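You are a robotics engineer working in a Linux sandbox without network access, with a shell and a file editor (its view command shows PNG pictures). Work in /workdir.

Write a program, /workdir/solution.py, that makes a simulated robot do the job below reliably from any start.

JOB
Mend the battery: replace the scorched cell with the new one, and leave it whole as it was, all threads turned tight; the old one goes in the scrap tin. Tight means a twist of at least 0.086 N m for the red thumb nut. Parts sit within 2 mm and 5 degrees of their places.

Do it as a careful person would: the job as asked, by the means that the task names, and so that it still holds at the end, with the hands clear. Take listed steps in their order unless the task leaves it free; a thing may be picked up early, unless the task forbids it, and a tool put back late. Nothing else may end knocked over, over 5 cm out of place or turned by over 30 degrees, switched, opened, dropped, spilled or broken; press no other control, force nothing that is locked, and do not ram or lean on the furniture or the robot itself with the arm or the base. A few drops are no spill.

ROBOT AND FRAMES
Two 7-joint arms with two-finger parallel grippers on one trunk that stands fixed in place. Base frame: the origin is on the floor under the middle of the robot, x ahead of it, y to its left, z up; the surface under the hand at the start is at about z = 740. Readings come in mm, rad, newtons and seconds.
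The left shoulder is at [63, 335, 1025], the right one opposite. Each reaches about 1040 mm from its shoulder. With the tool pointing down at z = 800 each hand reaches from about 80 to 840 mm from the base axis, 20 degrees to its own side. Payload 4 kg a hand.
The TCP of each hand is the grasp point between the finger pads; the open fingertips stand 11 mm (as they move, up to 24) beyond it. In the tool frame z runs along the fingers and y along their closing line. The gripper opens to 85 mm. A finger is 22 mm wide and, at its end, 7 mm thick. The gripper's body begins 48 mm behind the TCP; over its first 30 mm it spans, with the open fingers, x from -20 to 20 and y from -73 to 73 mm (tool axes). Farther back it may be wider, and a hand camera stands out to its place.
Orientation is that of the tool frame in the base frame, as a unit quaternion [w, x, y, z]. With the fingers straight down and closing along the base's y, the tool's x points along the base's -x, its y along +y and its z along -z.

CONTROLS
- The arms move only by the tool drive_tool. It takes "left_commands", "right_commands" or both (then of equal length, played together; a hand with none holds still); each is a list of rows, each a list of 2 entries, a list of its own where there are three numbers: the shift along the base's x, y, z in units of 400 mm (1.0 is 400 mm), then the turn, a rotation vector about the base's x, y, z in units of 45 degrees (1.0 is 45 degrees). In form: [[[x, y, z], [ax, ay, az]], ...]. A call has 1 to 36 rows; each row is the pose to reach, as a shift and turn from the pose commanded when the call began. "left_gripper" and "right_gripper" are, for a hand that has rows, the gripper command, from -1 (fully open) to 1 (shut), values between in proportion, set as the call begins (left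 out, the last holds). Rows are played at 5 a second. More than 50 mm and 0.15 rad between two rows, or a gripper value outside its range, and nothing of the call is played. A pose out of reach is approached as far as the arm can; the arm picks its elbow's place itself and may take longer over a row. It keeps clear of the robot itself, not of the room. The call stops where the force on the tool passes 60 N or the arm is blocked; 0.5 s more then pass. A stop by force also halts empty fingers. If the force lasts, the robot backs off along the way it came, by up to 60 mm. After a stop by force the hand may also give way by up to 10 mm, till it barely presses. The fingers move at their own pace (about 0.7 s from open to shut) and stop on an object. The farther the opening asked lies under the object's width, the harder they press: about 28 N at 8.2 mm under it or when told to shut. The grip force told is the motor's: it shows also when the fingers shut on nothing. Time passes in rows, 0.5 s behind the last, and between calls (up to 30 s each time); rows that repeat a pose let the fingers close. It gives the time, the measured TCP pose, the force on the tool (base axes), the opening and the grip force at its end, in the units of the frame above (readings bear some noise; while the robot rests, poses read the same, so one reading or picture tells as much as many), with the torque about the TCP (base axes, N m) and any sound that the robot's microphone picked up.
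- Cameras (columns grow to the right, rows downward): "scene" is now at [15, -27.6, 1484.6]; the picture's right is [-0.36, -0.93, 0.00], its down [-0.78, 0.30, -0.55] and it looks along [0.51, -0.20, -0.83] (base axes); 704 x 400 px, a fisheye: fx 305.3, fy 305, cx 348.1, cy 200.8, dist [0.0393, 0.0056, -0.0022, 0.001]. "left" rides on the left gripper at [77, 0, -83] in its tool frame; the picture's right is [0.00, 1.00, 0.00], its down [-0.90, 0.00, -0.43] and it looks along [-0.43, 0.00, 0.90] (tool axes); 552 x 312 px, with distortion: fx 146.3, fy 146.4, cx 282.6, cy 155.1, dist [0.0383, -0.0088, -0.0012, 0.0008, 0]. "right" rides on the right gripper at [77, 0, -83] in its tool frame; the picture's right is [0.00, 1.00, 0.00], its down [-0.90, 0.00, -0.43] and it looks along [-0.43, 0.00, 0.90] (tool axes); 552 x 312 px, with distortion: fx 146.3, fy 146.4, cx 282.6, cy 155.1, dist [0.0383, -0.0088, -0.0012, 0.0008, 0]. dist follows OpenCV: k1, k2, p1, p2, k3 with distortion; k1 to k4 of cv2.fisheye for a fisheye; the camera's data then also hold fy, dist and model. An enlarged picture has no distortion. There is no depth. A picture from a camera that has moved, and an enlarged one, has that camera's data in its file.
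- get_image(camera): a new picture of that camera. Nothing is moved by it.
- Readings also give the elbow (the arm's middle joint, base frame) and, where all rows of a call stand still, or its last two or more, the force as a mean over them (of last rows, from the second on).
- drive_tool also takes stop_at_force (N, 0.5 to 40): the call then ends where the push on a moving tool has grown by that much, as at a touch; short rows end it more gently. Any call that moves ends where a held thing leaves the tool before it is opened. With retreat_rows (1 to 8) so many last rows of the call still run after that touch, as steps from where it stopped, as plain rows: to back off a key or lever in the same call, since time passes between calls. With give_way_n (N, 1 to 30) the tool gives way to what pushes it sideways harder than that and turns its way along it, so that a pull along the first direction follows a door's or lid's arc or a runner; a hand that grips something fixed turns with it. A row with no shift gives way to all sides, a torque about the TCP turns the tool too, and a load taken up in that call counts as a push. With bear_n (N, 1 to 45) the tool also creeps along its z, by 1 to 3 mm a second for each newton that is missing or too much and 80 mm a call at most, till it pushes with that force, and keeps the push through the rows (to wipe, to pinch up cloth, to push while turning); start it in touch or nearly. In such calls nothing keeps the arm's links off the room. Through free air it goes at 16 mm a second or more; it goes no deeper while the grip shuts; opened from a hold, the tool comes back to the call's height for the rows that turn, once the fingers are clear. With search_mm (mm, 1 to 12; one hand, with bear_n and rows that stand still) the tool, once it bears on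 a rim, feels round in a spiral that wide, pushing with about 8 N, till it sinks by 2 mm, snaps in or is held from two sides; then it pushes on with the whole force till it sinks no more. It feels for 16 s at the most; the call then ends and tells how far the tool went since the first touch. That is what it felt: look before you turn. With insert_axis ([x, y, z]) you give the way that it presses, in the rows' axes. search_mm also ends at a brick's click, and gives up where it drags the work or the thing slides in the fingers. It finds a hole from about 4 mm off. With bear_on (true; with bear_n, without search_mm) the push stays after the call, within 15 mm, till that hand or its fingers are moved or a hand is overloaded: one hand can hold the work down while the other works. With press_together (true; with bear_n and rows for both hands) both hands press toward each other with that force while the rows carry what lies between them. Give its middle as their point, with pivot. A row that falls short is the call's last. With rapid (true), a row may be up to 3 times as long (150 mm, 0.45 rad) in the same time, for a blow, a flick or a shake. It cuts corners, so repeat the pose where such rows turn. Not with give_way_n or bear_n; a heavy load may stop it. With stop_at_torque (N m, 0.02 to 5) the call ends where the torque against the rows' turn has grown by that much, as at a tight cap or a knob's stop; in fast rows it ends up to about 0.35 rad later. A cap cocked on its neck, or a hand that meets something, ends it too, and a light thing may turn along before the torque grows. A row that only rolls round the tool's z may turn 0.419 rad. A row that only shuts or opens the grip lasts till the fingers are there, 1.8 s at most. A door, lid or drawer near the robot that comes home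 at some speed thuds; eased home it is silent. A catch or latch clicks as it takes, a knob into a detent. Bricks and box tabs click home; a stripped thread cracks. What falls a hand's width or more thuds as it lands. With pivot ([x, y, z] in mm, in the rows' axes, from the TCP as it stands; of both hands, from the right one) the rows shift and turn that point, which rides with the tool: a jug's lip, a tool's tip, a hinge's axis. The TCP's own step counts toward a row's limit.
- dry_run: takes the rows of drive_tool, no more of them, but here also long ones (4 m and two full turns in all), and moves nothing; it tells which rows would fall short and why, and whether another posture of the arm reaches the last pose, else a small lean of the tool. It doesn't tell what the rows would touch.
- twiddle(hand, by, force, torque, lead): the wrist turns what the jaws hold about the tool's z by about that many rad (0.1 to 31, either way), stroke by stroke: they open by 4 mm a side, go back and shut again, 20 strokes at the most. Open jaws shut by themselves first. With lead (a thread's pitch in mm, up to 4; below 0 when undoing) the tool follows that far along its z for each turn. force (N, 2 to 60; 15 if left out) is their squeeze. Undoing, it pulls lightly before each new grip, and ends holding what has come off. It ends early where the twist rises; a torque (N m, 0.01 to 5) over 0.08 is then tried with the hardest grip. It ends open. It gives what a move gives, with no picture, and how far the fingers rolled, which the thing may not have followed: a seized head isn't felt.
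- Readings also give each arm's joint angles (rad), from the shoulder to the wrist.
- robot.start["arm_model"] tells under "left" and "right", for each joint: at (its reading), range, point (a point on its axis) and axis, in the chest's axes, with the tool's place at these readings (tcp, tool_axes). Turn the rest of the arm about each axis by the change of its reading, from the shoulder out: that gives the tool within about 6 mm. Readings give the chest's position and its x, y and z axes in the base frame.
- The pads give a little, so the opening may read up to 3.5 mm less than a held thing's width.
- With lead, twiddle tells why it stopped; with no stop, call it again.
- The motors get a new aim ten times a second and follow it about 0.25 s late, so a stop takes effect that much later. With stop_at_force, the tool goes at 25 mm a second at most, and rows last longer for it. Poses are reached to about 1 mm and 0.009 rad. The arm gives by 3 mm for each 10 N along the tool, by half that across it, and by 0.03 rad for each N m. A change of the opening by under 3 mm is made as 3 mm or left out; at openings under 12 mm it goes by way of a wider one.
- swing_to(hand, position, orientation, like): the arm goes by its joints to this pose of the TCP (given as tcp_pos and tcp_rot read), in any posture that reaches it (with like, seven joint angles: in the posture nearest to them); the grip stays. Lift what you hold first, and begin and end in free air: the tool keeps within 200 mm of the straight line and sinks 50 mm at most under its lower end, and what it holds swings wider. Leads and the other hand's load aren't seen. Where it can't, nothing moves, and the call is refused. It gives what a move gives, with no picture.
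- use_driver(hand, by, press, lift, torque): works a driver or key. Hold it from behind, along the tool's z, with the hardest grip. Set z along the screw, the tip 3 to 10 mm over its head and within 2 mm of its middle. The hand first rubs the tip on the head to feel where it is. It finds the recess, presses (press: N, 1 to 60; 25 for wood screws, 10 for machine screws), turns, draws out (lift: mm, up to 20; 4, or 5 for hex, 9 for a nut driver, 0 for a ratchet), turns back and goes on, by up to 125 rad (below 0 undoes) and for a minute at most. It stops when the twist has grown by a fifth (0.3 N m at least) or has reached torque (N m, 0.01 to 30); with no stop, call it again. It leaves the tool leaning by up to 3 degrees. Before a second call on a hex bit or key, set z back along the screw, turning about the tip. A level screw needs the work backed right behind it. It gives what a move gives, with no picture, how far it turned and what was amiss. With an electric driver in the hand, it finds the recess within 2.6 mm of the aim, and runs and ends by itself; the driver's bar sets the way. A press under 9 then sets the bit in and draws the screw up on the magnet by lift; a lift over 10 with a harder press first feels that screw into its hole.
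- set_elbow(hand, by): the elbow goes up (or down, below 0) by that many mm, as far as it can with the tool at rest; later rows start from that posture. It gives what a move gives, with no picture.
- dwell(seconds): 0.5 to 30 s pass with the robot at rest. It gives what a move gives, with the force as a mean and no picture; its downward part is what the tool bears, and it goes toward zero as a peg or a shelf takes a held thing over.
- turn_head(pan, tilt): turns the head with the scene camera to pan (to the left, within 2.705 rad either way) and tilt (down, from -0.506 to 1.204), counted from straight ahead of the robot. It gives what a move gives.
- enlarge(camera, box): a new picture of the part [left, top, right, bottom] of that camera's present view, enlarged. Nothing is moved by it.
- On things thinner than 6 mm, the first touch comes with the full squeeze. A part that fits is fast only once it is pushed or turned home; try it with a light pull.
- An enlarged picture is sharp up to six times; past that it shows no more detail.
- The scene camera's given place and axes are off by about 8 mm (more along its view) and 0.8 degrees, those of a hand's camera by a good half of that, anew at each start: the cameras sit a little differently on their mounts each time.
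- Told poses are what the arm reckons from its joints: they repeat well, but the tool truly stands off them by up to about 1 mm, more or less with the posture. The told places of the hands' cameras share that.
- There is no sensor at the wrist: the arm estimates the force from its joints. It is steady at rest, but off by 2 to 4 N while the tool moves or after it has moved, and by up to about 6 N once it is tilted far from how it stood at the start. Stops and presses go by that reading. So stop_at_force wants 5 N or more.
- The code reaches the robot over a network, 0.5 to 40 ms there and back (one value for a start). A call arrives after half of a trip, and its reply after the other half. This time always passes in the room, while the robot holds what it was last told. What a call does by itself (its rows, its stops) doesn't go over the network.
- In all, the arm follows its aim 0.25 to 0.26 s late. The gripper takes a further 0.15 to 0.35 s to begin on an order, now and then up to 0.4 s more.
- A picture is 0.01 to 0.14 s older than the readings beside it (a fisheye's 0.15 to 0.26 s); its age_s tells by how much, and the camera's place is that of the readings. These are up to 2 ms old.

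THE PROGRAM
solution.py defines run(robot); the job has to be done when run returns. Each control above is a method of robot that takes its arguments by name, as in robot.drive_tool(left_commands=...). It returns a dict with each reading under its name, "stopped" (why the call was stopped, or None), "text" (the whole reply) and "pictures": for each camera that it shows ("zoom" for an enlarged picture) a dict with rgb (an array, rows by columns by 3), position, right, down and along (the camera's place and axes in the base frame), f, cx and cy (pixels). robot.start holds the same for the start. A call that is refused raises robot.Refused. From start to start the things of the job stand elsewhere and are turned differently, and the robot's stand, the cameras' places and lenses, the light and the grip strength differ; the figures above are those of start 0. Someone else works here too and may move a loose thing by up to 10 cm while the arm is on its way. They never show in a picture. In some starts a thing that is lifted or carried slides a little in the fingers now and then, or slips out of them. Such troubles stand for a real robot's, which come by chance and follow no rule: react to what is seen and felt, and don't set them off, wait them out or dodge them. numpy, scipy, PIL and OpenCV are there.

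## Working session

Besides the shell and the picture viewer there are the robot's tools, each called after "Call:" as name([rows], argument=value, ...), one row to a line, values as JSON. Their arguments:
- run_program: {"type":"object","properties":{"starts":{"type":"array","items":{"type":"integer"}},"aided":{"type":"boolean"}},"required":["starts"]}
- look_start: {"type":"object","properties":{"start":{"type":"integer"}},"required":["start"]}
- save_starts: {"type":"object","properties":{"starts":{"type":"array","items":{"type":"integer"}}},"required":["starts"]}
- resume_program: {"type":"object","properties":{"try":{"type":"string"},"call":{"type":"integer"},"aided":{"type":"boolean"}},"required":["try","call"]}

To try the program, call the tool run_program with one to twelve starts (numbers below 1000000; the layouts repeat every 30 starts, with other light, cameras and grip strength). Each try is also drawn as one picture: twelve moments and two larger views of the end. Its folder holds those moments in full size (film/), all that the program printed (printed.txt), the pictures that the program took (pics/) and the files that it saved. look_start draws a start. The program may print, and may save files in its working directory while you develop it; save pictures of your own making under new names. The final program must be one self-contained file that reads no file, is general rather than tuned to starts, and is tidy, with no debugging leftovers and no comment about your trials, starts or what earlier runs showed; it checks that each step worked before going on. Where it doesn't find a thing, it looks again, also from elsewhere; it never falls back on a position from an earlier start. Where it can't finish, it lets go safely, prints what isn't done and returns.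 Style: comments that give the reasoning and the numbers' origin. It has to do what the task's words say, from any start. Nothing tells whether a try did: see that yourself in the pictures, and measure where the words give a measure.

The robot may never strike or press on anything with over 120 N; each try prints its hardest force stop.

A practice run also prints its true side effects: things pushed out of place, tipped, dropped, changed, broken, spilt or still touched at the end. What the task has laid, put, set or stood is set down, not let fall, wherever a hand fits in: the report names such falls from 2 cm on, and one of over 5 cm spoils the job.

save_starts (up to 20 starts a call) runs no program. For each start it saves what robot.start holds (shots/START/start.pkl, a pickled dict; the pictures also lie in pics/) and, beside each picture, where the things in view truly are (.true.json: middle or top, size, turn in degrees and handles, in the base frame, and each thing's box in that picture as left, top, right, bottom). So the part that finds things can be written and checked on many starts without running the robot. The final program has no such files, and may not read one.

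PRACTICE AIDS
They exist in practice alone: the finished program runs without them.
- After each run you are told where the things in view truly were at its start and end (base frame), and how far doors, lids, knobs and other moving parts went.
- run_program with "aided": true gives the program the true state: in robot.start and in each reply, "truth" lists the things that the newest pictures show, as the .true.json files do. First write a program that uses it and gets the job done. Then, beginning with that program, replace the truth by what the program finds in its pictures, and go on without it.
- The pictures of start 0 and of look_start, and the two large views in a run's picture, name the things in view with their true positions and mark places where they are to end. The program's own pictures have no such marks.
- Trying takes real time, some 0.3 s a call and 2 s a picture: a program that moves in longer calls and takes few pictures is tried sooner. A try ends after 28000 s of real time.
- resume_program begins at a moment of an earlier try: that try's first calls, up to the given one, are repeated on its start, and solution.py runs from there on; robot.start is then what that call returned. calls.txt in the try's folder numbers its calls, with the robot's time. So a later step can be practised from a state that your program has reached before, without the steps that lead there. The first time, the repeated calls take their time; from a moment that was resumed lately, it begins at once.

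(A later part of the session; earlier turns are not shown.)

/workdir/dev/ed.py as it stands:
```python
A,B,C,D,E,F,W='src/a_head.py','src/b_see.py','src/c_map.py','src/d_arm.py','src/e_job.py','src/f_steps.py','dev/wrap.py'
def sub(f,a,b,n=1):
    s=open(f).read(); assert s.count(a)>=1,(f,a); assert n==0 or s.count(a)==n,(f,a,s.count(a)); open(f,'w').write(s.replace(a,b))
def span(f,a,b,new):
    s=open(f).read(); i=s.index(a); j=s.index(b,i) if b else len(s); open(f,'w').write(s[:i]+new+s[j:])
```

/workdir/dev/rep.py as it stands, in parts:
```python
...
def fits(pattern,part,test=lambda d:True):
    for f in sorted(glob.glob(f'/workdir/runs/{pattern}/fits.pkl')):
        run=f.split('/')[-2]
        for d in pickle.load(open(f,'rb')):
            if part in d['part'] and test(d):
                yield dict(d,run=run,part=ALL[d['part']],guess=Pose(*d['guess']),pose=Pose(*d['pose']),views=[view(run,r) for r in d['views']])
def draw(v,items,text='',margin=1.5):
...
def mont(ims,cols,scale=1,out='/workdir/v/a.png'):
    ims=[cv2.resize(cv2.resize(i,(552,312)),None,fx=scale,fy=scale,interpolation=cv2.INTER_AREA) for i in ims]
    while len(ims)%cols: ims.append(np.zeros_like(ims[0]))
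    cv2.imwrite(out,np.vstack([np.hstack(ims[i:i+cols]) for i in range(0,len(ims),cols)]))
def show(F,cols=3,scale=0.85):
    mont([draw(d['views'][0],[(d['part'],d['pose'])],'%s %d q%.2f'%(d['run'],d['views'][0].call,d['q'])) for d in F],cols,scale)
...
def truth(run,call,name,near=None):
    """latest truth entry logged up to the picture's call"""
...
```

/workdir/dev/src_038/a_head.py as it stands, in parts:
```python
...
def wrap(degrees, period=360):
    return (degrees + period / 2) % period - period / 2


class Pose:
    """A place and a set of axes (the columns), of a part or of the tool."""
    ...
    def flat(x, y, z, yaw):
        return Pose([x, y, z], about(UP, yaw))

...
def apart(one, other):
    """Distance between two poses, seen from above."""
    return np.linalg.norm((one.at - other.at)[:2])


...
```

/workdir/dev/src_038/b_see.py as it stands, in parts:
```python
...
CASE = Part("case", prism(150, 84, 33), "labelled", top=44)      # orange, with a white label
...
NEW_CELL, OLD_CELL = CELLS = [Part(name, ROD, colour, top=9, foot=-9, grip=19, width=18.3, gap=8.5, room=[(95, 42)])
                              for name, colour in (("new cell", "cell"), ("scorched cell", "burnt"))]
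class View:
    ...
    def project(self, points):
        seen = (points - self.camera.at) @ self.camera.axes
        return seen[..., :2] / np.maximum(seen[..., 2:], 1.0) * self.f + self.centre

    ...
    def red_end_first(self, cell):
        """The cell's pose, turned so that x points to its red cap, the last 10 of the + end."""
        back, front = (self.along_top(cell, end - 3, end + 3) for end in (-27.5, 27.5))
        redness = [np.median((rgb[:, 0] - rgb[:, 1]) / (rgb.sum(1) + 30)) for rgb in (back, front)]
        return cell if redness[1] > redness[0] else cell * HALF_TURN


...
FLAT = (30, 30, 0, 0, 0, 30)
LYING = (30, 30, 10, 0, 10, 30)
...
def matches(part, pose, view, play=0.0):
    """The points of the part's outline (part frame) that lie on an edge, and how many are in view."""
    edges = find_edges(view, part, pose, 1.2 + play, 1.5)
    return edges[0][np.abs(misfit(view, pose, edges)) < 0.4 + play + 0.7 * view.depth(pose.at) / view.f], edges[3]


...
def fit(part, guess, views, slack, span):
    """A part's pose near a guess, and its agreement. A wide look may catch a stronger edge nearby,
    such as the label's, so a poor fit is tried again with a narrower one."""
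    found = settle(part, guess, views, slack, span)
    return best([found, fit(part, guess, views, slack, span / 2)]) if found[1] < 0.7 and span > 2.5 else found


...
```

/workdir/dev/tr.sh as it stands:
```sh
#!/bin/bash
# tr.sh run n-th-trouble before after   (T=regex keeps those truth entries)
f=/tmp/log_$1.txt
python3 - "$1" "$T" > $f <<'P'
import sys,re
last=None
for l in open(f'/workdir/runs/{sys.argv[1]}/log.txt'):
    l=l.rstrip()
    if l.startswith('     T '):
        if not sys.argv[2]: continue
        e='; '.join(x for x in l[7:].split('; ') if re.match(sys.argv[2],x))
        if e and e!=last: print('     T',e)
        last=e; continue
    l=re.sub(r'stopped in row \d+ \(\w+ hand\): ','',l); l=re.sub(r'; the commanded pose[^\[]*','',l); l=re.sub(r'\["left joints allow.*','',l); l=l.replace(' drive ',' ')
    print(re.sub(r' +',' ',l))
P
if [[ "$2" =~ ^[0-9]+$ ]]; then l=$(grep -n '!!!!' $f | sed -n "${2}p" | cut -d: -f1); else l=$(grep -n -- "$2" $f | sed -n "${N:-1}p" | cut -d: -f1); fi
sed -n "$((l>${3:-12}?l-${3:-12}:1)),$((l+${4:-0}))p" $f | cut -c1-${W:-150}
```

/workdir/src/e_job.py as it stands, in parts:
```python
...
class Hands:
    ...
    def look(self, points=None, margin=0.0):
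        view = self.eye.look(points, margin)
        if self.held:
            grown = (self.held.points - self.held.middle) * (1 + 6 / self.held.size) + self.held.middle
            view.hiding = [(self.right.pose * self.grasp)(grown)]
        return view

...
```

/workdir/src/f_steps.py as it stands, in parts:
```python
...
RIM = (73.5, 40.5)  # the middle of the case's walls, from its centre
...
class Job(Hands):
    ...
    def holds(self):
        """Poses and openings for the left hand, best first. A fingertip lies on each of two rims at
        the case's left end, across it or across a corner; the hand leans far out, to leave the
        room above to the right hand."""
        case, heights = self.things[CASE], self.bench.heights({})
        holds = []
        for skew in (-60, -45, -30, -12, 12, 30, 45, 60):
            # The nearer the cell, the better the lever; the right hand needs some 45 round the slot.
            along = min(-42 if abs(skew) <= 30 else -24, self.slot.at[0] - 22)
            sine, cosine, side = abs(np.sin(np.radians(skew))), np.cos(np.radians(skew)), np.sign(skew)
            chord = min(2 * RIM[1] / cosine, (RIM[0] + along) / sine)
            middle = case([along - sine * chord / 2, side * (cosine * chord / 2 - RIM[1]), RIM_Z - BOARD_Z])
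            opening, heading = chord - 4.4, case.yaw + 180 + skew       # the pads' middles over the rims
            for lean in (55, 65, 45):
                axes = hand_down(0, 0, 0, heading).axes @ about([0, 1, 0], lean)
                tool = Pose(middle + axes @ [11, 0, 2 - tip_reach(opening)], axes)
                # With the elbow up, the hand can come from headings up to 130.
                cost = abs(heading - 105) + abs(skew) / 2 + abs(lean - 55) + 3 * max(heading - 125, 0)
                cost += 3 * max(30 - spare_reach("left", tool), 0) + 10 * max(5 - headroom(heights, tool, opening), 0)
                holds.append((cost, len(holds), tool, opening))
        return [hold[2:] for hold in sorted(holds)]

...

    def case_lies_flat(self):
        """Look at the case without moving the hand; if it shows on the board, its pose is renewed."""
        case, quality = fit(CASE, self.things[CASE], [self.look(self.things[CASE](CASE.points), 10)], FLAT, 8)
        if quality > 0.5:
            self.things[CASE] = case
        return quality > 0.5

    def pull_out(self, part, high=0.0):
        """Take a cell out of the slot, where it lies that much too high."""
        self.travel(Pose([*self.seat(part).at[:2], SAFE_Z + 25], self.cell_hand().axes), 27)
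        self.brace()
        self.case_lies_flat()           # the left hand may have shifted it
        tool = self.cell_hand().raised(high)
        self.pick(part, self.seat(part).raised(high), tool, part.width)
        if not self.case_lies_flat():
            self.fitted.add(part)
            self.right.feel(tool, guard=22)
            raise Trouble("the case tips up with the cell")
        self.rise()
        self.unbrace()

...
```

Call:
resume_program(try="040_start173", call=269, aided=true)

```text
start 173: the program ran to its end; ended at 749 s after 144 calls; force stops 0; side effects: none; picture: runs/047_start173/film.png
truly, at the start (base frame, mm): battery case middle [410.0, -428.0, 772.0], turned -141.0 degrees; battery case lid middle [410.0, -428.0, 797.0], turned -141.0 degrees; cell middle [360.0, -565.0, 759.0], turned -43.0 degrees; red thumb nut middle [459.0, -389.0, 793.0], turned -141.0 degrees; red thumb nut middle [362.0, -467.0, 793.0], turned -141.0 degrees; scrap tin top [439.0, -626.0, 754.0], turned -111.0 degrees; scrap tin middle [439.0, -626.0, 761.0], turned -111.0 degrees; green kit board middle [442.0, -509.0, 748.0], turned -96.0 degrees; mailer front wall middle [337.0, 0.0, 741.0], turned to 0.0 degrees (shut 90.0, open 0.0); mailer middle [425.0, 0.0, 741.0], turned -90.0 degrees; mailer right front ear middle [338.0, -110.0, 741.0], turned to -0.0 degrees (shut 90.0, open 0.0); mailer right outer wall middle [425.0, -120.0, 741.0], turned to -0.0 degrees (shut 90.0, open 0.0); mailer right wall top middle [425.0, -155.0, 741.0], turned to 0.0 degrees (shut 90.0, open 0.0); mailer back wall middle [513.0, 0.0, 741.0], turned to -0.0 degrees (shut 90.0, open 0.0); mailer left front ear middle [338.0, 110.0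, 741.0], turned to -0.0 degrees (shut 90.0, open 0.0); mailer left outer wall middle [425.0, 120.0, 741.0], turned to -0.0 degrees (shut 90.0, open 0.0)
truly, at the end (base frame, mm): battery case middle [402.0, -433.0, 772.0], turned -137.0 degrees; white clamp bar middle [522.0, -638.0, 754.0], turned -141.0 degrees; battery case lid middle [498.0, -524.0, 764.0], turned -50.0 degrees; cell middle [428.0, -408.0, 765.0], turned -137.0 degrees; cell middle [359.0, -564.0, 759.0], turned -43.0 degrees; cell middle [375.0, -458.0, 765.0], turned -137.0 degrees; red thumb nut middle [349.0, -360.0, 756.0], turned -75.0 degrees; red thumb nut middle [331.0, -515.0, 756.0], turned -109.0 degrees; scorched cell middle [435.0, -627.0, 763.0], turned 159.0 degrees; scrap tin top [437.0, -625.0, 754.0], turned -111.0 degrees; scrap tin middle [437.0, -625.0, 761.0], turned -111.0 degrees; green kit board middle [442.0, -510.0, 748.0], turned -96.0 degrees; mailer left front ear middle [338.0, 110.0, 741.0], turned to -0.0 degrees (shut 90.0, open 0.0); mailer left outer wall middle [425.0, 120.0, 741.0], turned to -0.0 degrees (shut 90.0, open 0.0); mailer left wall top middle [425.0, 155.0, 741.0], turned to 0.0 degrees (shut 90.0, open 0.0); mailer left inner wall middle [425.0, 189.0, 741.0], turned to 0.0 degrees (shut 90.0, open 0.0)
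truly, parts that move: mailer front wall turns from 90 (shut) to 0 (open) degrees: 0 at the start, 0 to 0 on the way, 0 at the end; mailer right front ear turns from 90 (shut) to 0 (open) degrees: -0 at the start, -0 to -0 on the way, -0 at the end; mailer right outer wall turns from 90 (shut) to 0 (open) degrees: -0 at the start, -0 to -0 on the way, -0 at the end; mailer right wall top turns from 90 (shut) to 0 (open) degrees: 0 at the start, 0 to 0 on the way, 0 at the end; mailer back wall turns from 90 (shut) to 0 (open) degrees: -0 at the start, -0 to -0 on the way, -0 at the end; mailer left front ear turns from 90 (shut) to 0 (open) degrees: -0 at the start, -0 to -0 on the way, -0 at the end; mailer left outer wall turns from 90 (shut) to 0 (open) degrees: -0 at the start, -0 to -0 on the way, -0 at the end; mailer left wall top turns from 90 (shut) to 0 (open) degrees: 0 at the start, 0 to 0 on the way, 0 at the end
put the scorched cell in the tin: the case tips up with the cell
put the scorched cell in the tin: the case tips up with the cell
put the scorched cell in the tin: the case tips up with the cell
put the scorched cell in the tin: the case tips up with the cell
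The battery is mended.
```

```bash
cd /workdir && cat > dev/flat.py <<'P'
exec(open('/workdir/dev/rep.py').read())
F=[d for d in fits(sys.argv[1],'case',lambda d:d['views'][0][1][2]<830)]
for d in F:
    v=d['views'][0]; h=matches(CASE,d['pose'],v)[0]
    print(d['run'],v.call,'truth z,tilt',truth(d['run'],v.call,'case')[[2,4]],'q%.2f'%d['q'],'moved',round(apart(d['pose'],d['guess']),1),round(wrap(d['pose'].yaw-d['guess'].yaw),1),'ends',(h[:,0]<-72.5).sum(),(h[:,0]>72.5).sum())
show(F[:12],3,0.7)
P
python3 dev/flat.py '04[3-7]*';  dev/tr.sh 046_start171 3 5 0; grep -h " l .*swing\|^ *[0-9]* *[0-9]*s l swing" runs/04[67]*/log.txt | cut -c1-100 | awk 'NR%2'
```

```text
043_start173 291 truth z,tilt [772.   0.] q0.92 moved 0.9 -0.3 ends 17 20
045_start171 293 truth z,tilt [795.   0.] q0.53 moved 7.8 -0.1 ends 4 1
046_start171 293 truth z,tilt [795.  17.] q0.59 moved 7.6 -5.4 ends 8 1
046_start171 318 truth z,tilt [794.  19.] q0.59 moved 7.9 -6.1 ends 8 1
046_start171 354 truth z,tilt [772.   0.] q0.80 moved 0.2 0.1 ends 13 21
046_start171 379 truth z,tilt [772.   0.] q0.83 moved 0.3 0.1 ends 14 21
047_start173 292 truth z,tilt [793.  17.] q0.62 moved 4.8 -4.2 ends 10 1
047_start173 320 truth z,tilt [791.  16.] q0.61 moved 4.7 -3.9 ends 9 1
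047_start173 346 truth z,tilt [793.  16.] q0.60 moved 3.9 -2.7 ends 9 1
047_start173 373 truth z,tilt [772.   0.] q0.94 moved 0.3 -0.0 ends 17 20
047_start173 397 truth z,tilt [772.   0.] q0.92 moved 0.2 -0.0 ends 17 19
 330 595s r 430.5 -527.8 880.9 y-170.5 t0.2 w27.4 F [-2.4 0.8 1.1] j7 13 ey -516
 > brace
 331 604s l swing 405.5 -437.9 881.5 y111.3 t45.3 w78.3 F [ 0.4 0.3 -0.7] j7 -18 ey 35
 332 605s l 421.9 -479.8 830.2 y111.6 t48.3 w78.3 F [-4.9 11. 15.8] j7 -18 ey -0
 333 606s l 405.3 -435.4 861.7 y111.6 t41.7 w78.3 F [ 0.8 -1.8 -0.2] j7 -16 ey 27
!!!! TROUBLE 333 brace the left hand did not arrive: it is held up or out of reach
 281 488s l swing 402.2 -429.6 872.9 y111.0 t54.8 w85.1 F [ 2.5 -0.3 -2.1] j7 -58 ey 2   
 306 547s l swing 399.8 -421.3 863.4 y110.6 t65.0 w78.3 F [ 1.4 -0.8  0.2] j7 -38 ey -27   
 331 604s l swing 405.5 -437.9 881.5 y111.3 t45.3 w78.3 F [ 0.4  0.3 -0.7] j7 -18 ey 35   
 342 640s l swing 423.0 -425.8 872.6 y87.8 t54.9 w78.3 F [ 1.9 -2.8  0.1] j7 -80 ey 38   
 368 701s l swing 423.8 -417.7 863.3 y87.9 t64.9 w78.3 F [ 2.3 -1.9  0.8] j7 -46 ey 66   
 280 476s l swing 413.8 -321.1 877.0 y99.9 t54.9 w85.1 F [-1.2 -1.2 -3.5] j7 -30 ey 109   
 306 532s l swing 434.3 -330.2 875.2 y85.6 t55.0 w53.3 F [-1.4 -0.9 -2.9] j7 -61 ey 82   
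 334 590s l swing 407.1 -312.8 866.3 y102.7 t65.0 w65.5 F [-2.6 -1.5 -2.9] j7 -12 ey 79   
 361 645s l swing 408.0 -333.4 886.0 y103.6 t45.1 w52.7 F [-0.3  0.3 -1.7] j7 -4 ey 124   
 386 700s l swing 450.4 -328.6 876.8 y73.6 t54.9 w52.7 F [-1.1 -1.3 -1.4] j7 -69 ey 81   
```

```bash
cd /workdir && for f in runs/0[2-3]*/log.txt; do s=${f#*start}; s=${s%/*}; grep -A1 "> brace" $f | grep swing | head -1 | awk -v s=$s '{printf "%d %s\n", s%30, substr($9,1,3)}'; done | sort -n | uniq -c | awk '{printf "%s:%s(%s) ", $2,$3,$1}'; echo
python3 - <<'P'
exec(open('dev/ed.py').read())
span(F,'    def case_lies_flat(self','    def pull_out(self','''    def case_lies_flat(self):
        """Look at the case without moving the hand, and renew its pose. A long side fits a tipped case
        too; the free end, with some 20 points of the outline, fits only one that lies on the board."""
        view = self.look(self.things[CASE](CASE.points), 10)
        case, quality = fit(CASE, self.things[CASE], [view], FLAT, 8)
        if quality < 0.5 or np.sum(matches(CASE, case, view)[0][:, 0] > RIM[0] - 1) < 6:
            return False
        self.things[CASE] = case
        return True

''')
P
```

```text
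23:the(1) 24:the(1) 25:the(1) 29:the(1) 
```

```bash
cd /workdir && for f in runs/0[2-3]*/log.txt; do s=${f#*start}; s=${s%/*}; grep -A2 "> brace" $f | grep " l swing" | head -1 | grep -o " t[0-9]*" | awk -v s=$s '{printf "%d %d\n", s%30, (substr($1,2)+2)/5}'; done | sort -n | uniq -c | awk '{printf "%s:%s(%s) ", $2,$3*5,$1}'; echo
```

```text
0:55(5) 1:55(5) 2:55(6) 3:55(5) 4:55(4) 5:55(4) 6:55(3) 7:55(3) 8:55(2) 9:55(4) 10:55(2) 11:55(4) 12:55(3) 13:55(4) 14:55(4) 15:55(2) 16:55(2) 17:55(3) 18:55(2) 19:55(2) 20:55(3) 21:55(2) 22:55(2) 23:55(2) 24:55(2) 25:55(4) 26:55(2) 27:55(2) 28:55(3) 29:55(2) 
```

```bash
cd /workdir && python3 - <<'P'
exec(open('dev/ed.py').read())
sub(F,'''            for lean in (55, 65, 45):
''','''            for lean in (55, 65):       # steeper, its camera would meet the right hand
''')
P
T='cell' dev/tr.sh 040_start171 1 88 0 | head -16 | sed 's/cell 4[23][0-9] -[45][0-9][0-9] 765 y-81 t0;* *//g'; grep -h "^     T " runs/03[3-7]*/log.txt | grep -o "\(^     T \|; \)\(cell\|worn\|scorched[a-z_ ]*\) [0-9]* -[0-9]* 8[0-9][0-9] y[-0-9]* t[0-9]*" | awk '{print $NF}' | sort | uniq -c | sort -k2.2n | tr '\n' ' '
```

```text
 > find new cell
 308 544s r 419.5 -400.2 856.5 y-3.7 t0.3 w39.9 F [-1. -2.3 2.8] j7 -164 ey -337
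     T cell 419 -403 759 y72 t11
 fit new cell [309] 418.4 -402.1 759.7 y161.6 t0.2 d [0.2 1.7 0. ] q0.84
 310 545s r 396.6 -466.0 856.0 y-3.7 t0.1 w39.9 F [ 0.3 -0.5 1.1] j7 -152 ey -367
 fit new cell [309, 311] 421.9 -403.3 759.5 y161.7 t0.1 d [-3.6 -0. -0.2] q0.75
 < find 421.2 -403.0 759.5 y161.7 t0.1
 > pick new cell 421.2 -403.0 759.5 y161.7 t0.1 421.2 -403.0 778.5 y161.7 t0.1 18.3
 312 550s r 421.6 -404.1 856.6 y161.9 t0.3 w27.0 F [-0.5 -1.8 -0.4] j7 -27 ey -440
 313 554s r 420.7 -402.6 787.6 y161.4 t0.1 w27.0 F [-1.7 -0.7 3.4] j7 -33 ey -446 g9.0
 314 556s r 421.1 -403.1 778.8 y161.8 t0.3 w27.0 F [0. 0.1 1.8] j7 -33 ey -448 g9.0
 fit new cell [315] 419.1 -402.6 759.5 y161.7 t0.1 d [2.1 0.2 0. ] q0.92
     T cell 419 -402 759 y72 t11
 316 557s r 421.5 -402.9 779.0 y161.8 t0.3 w17.9 F [-2.1 -0.5 3.3] j7 -33 ey -448
     T cell 419 -402 783 y72 t11
 317 560s r 421.8 -402.9 802.6 y161.8 t0.3 w17.9 F [-3.4 -1.1 -0.1] j7 -31 ey -447
      1 t15       1 t6       1 t8       2 t14       2 t18       3 t17       3 t30       4 t56       5 t29       5 t42       5 t67       8 t57      11 t9      16 t13      31 t10      46 t12     125 t11 
```

```bash
cd /workdir && cat > dev/cellerr.py <<'P'
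exec(open('/workdir/dev/rep.py').read())
rows=[]
for d in fits(sys.argv[1],'new cell',lambda d:d['views'][0][1][2]<800):
    run=d['run']; c=d['views'][0].call; t=truth(run,c,'cell',d['pose'].at)
    if t is None or np.linalg.norm(t[:2]-d['pose'].at[:2])>8: continue
    ax=d['guess'].axes[:2,0]
    if abs(d['views'][0].tool.axes[:2,0]@ax)<.9: continue
    rows.append((run,c,(d['guess'].at[:2]-t[:2])@ax,(d['pose'].at[:2]-t[:2])@ax+0.75,d['q'],np.sign(d['views'][0].tool.axes[:2,0]@ax),d['guess'].at[2]-t[2]))
a=np.array([r[2:] for r in rows]); print(len(a),'find: mean %.2f sd %.2f'%(a[:,0].mean(),a[:,0].std()),'close: mean %.2f sd %.2f'%(a[:,1].mean(),a[:,1].std()))
print('find ',np.sort(a[:,0]).round(1)); print('close',np.sort(a[:,1]).round(1)); print('q',np.sort(a[:,2])[:10])
for r in rows:
    if max(abs(r[2]),abs(r[3]))>1.3: print(r[0],r[1],np.array(r[2:]))
F=[d for d in fits('040_start171','new cell') if 305<d['views'][0].call<317]
mont([draw(v,[(d['part'],d['pose'])],'%d q%.2f'%(v.call,d['q'])) for d in F for v in d['views']],2,0.9)
P
python3 dev/cellerr.py '0[34][0-9]_*'
```

```text
74 find: mean 0.52 sd 1.08 close: mean 0.64 sd 0.99
find  [-2.2 -2.1 -2.1 -2.  -2.  -1.  -0.9 -0.8 -0.8 -0.6 -0.4 -0.4 -0.4 -0.3 -0.3 -0.2 -0.2 -0.2 -0.1 -0.1 -0.  -0.  -0.   0.   0.1  0.1  0.2  0.3  0.4  0.4  0.4  0.5  0.5  0.5  0.5  0.6  0.6  0.6  0.7
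  0.8  0.8  0.8  0.8  0.9  0.9  0.9  0.9  1.   1.   1.   1.1  1.1  1.1  1.2  1.3  1.3  1.4  1.4  1.4  1.5  1.6  1.6  1.7  1.7  1.7  1.8  1.9  1.9  2.   2.   2.1  2.1  2.2  2.3]
close [-2.  -1.4 -1.  -0.9 -0.8 -0.7 -0.6 -0.5 -0.5 -0.4 -0.3 -0.3 -0.2 -0.2 -0.1 -0.1 -0.1 -0.1 -0.  -0.  -0.   0.1  0.1  0.1  0.1  0.2  0.2  0.3  0.3  0.3  0.3  0.3  0.4  0.4  0.4  0.5  0.5  0.5  0.5
  0.5  0.6  0.7  0.7  0.8  0.8  0.9  0.9  1.   1.   1.1  1.1  1.1  1.1  1.2  1.2  1.2  1.3  1.4  1.4  1.5  1.6  1.7  1.8  1.9  1.9  2.   2.2  2.2  2.2  2.3  2.5  2.5  2.7  2.7]
q [0.42 0.49 0.5  0.52 0.63 0.64 0.65 0.67 0.67 0.67]
030_start62 346 [ 1.59  1.12  0.87  1.   -0.36]
030_start65 336 [1.96 1.93 0.78 1.   0.6 ]
030_start83 318 [2.01 2.5  0.65 1.   1.  ]
030_start85 318 [1.48 0.94 0.74 1.   0.91]
030_start86 317 [-1.99 -0.79  0.93 -1.    0.9 ]
030_start88 314 [1.25 2.01 0.75 1.   0.05]
031_start115 333 [-0.77 -1.43  0.88  1.   -1.12]
031_start115 354 [-0.92 -1.96  0.75  1.   -1.46]
031_start92 389 [1.28 2.19 0.72 1.   1.28]
032_start104 355 [1.62 1.29 0.93 1.   0.13]
032_start91 350 [1.74 1.58 0.78 1.   0.77]
033_start120 371 [1.95 1.39 0.74 1.   1.56]
033_start121 318 [1.73 1.48 0.82 1.   0.27]
033_start125 349 [1.37 0.83 0.81 1.   0.64]
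034_start120 315 [-2.14  1.15  0.8   1.    1.45]
034_start131 315 [2.21 1.91 0.69 1.   0.5 ]
034_start132 339 [1.93 2.25 0.72 1.   0.4 ]
034_start136 350 [2.09 2.65 0.71 1.   0.95]
036_start141 317 [ 1.68  1.21  0.89 -1.    0.18]
036_start142 314 [0.87 1.72 0.42 1.   2.28]
036_start145 355 [2.31 2.51 0.67 1.   0.97]
036_start146 315 [-2.21  0.54  0.94 -1.   -0.13]
037_start148 354 [1.79 2.32 0.78 1.   0.68]
037_start150 314 [-2.02  0.51  0.76  1.    0.21]
037_start152 377 [2.09 2.74 0.67 1.   1.47]
037_start155 334 [1.35 2.18 0.72 1.   1.59]
037_start156 315 [1.41 1.79 0.74 1.   0.96]
040_start171 315 [-2.08  0.81  0.92 -1.    0.52]
040_start171 381 [0.9  1.38 0.71 1.   0.64]
```

View /workdir/v/a.png

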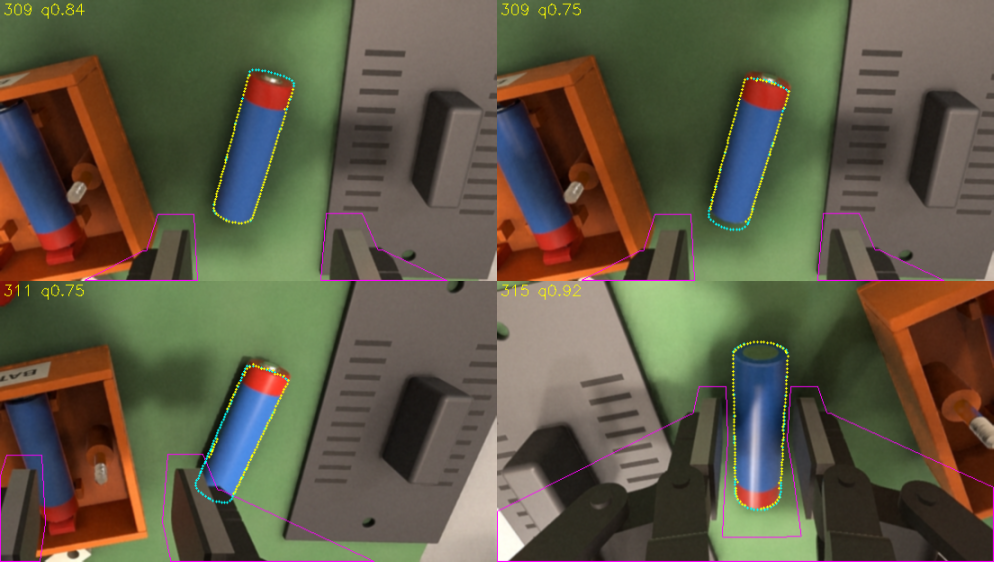

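```bash
cd /workdir && cat > dev/cellerr2.py <<'P'
exec(open('/workdir/dev/rep.py').read())
import pickle
C=[]
for name,tn in(('new cell','cell'),):
  allf=list(fits('0[34][0-9]_*',name))
  for i,d in enumerate(allf):
    if len(d['views'])!=2 or d['q']<.35 or i==0: continue
    first=allf[i-1]
    if first['run']!=d['run'] or first['views'][0].call!=d['views'][0].call: continue
    t=truth(d['run'],d['views'][1].call,tn,d['pose'].at)
    if t is None or np.linalg.norm(t[:2]-d['pose'].at[:2])>8: continue
    nx=allf[i+1] if i+1<len(allf) and allf[i+1]['run']==d['run'] and allf[i+1]['views'][0].tool.at[2]<800 and np.linalg.norm(allf[i+1]['pose'].at[:2]-t[:2])<5 else None
    C.append((d['run'],first['guess'],d['views'],t,nx and nx['views']))
print(len(C))
_outline=outline
def make(mode):
    def out(view,points):
        p,n=_outline(view,points)
        if mode:
            c=points.mean(0); ax=np.linalg.svd(points-c)[2][0]
            r=p-c; al=r@ax; rad=r-al[:,None]*ax
            keep=~((np.abs(al)>31.5)&(rad[:,2]<-3)&(np.abs(np.sum(n*((view.project(c+ax)-view.project(c))/np.linalg.norm(view.project(c+ax)-view.project(c))),1))>0.3))
            p,n=p[keep],n[keep]
        return p,n
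    return out
for mode in (0,1):
    outline=make(mode); E=[]
    for run,g,vs,t,cv in C:
        p,q=fit(NEW_CELL,g,vs[:1],FLAT,12); p,q=fit(NEW_CELL,p,vs,LYING,8)
        p=vs[0].red_end_first(p); ax=p.axes[:2,0]
        s=np.sign(vs[0].tool.axes[:2,0]@ax)
        e=[(p.at[:2]-t[:2])@ax+.75,p.at[2]-t[2],q,s,np.nan,np.nan]
        if cv:
            pp=p*Pose.flat(.75,0,0,0); c,q2=fit(NEW_CELL,pp,cv,FLAT,4); e[4]=(c.at[:2]-t[:2])@ax+.75; e[5]=np.sign(cv[0].tool.axes[:2,0]@ax)
        E.append(e)
    E=np.array(E)
    for s in(1,-1):
        e=E[E[:,3]==s]; c=E[E[:,5]==s]
        print('mode',mode,'red near' if s>0 else 'red far',len(e),'along %.2f sd %.2f [%.1f %.1f]'%(e[:,0].mean(),e[:,0].std(),e[:,0].min(),e[:,0].max()),'z %.2f sd %.2f'%(e[:,1].mean(),e[:,1].std()),'q min %.2f med %.2f'%(e[:,2].min(),np.median(e[:,2])),'| close',len(c),'%.2f sd %.2f'%(c[:,4].mean(),c[:,4].std()))
P
time python3 dev/cellerr2.py
```

```text
158
mode 0 red near 121 along 0.38 sd 1.13 [-3.1 2.3] z 0.38 sd 0.67 q min 0.70 med 0.82 | close 70 0.62 sd 0.99
mode 0 red far 37 along 0.14 sd 0.60 [-1.2 1.6] z 0.31 sd 0.65 q min 0.72 med 0.86 | close 14 0.12 sd 0.79
mode 1 red near 121 along 0.71 sd 0.84 [-1.5 2.3] z 0.41 sd 0.67 q min 0.75 med 0.92 | close 69 0.83 sd 1.07
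mode 1 red far 37 along -0.08 sd 0.61 [-1.5 1.2] z 0.38 sd 0.70 q min 0.81 med 0.93 | close 15 -0.08 sd 0.72
real	1m15.073s
user	1m8.935s
sys	0m3.900s
```

```bash
cd /workdir && ls && wc -l src/*.py && cat dev/build.py && ls runs 2>/dev/null | tail -5
```

```text
dev
pics
runs
shots
solution.py
src
start0
v
  132 src/a_head.py
  274 src/b_see.py
  151 src/c_map.py
  149 src/d_arm.py
  301 src/e_job.py
  472 src/f_steps.py
 1479 total
import sys, glob, pickle
# build.py [clean | dev [until] | resume RUN STEP [count]]
src=''.join(open(f).read().rstrip('\n')+'\n\n' for f in sorted(glob.glob('/workdir/src/*.py'))).rstrip('\n')+'\n'
mode=sys.argv[1]
if mode!='clean':
    res,until=None,99
    if mode=='dev' and len(sys.argv)>2: until=int(sys.argv[2])
    if mode=='resume':
        res=pickle.load(open(f'/workdir/runs/{sys.argv[2]}/state{sys.argv[3]}.pkl','rb')); print('call',res['call'])
        if len(sys.argv)>4: until=int(sys.argv[4])
    src+=f'\nRESUME={res!r}\nUNTIL={until}\n'+open('/workdir/dev/wrap.py').read()
open('/workdir/solution.py','w').write(src); compile(src,'s','exec')
043_start173
044_start173
045_start171
046_start171
047_start173
```

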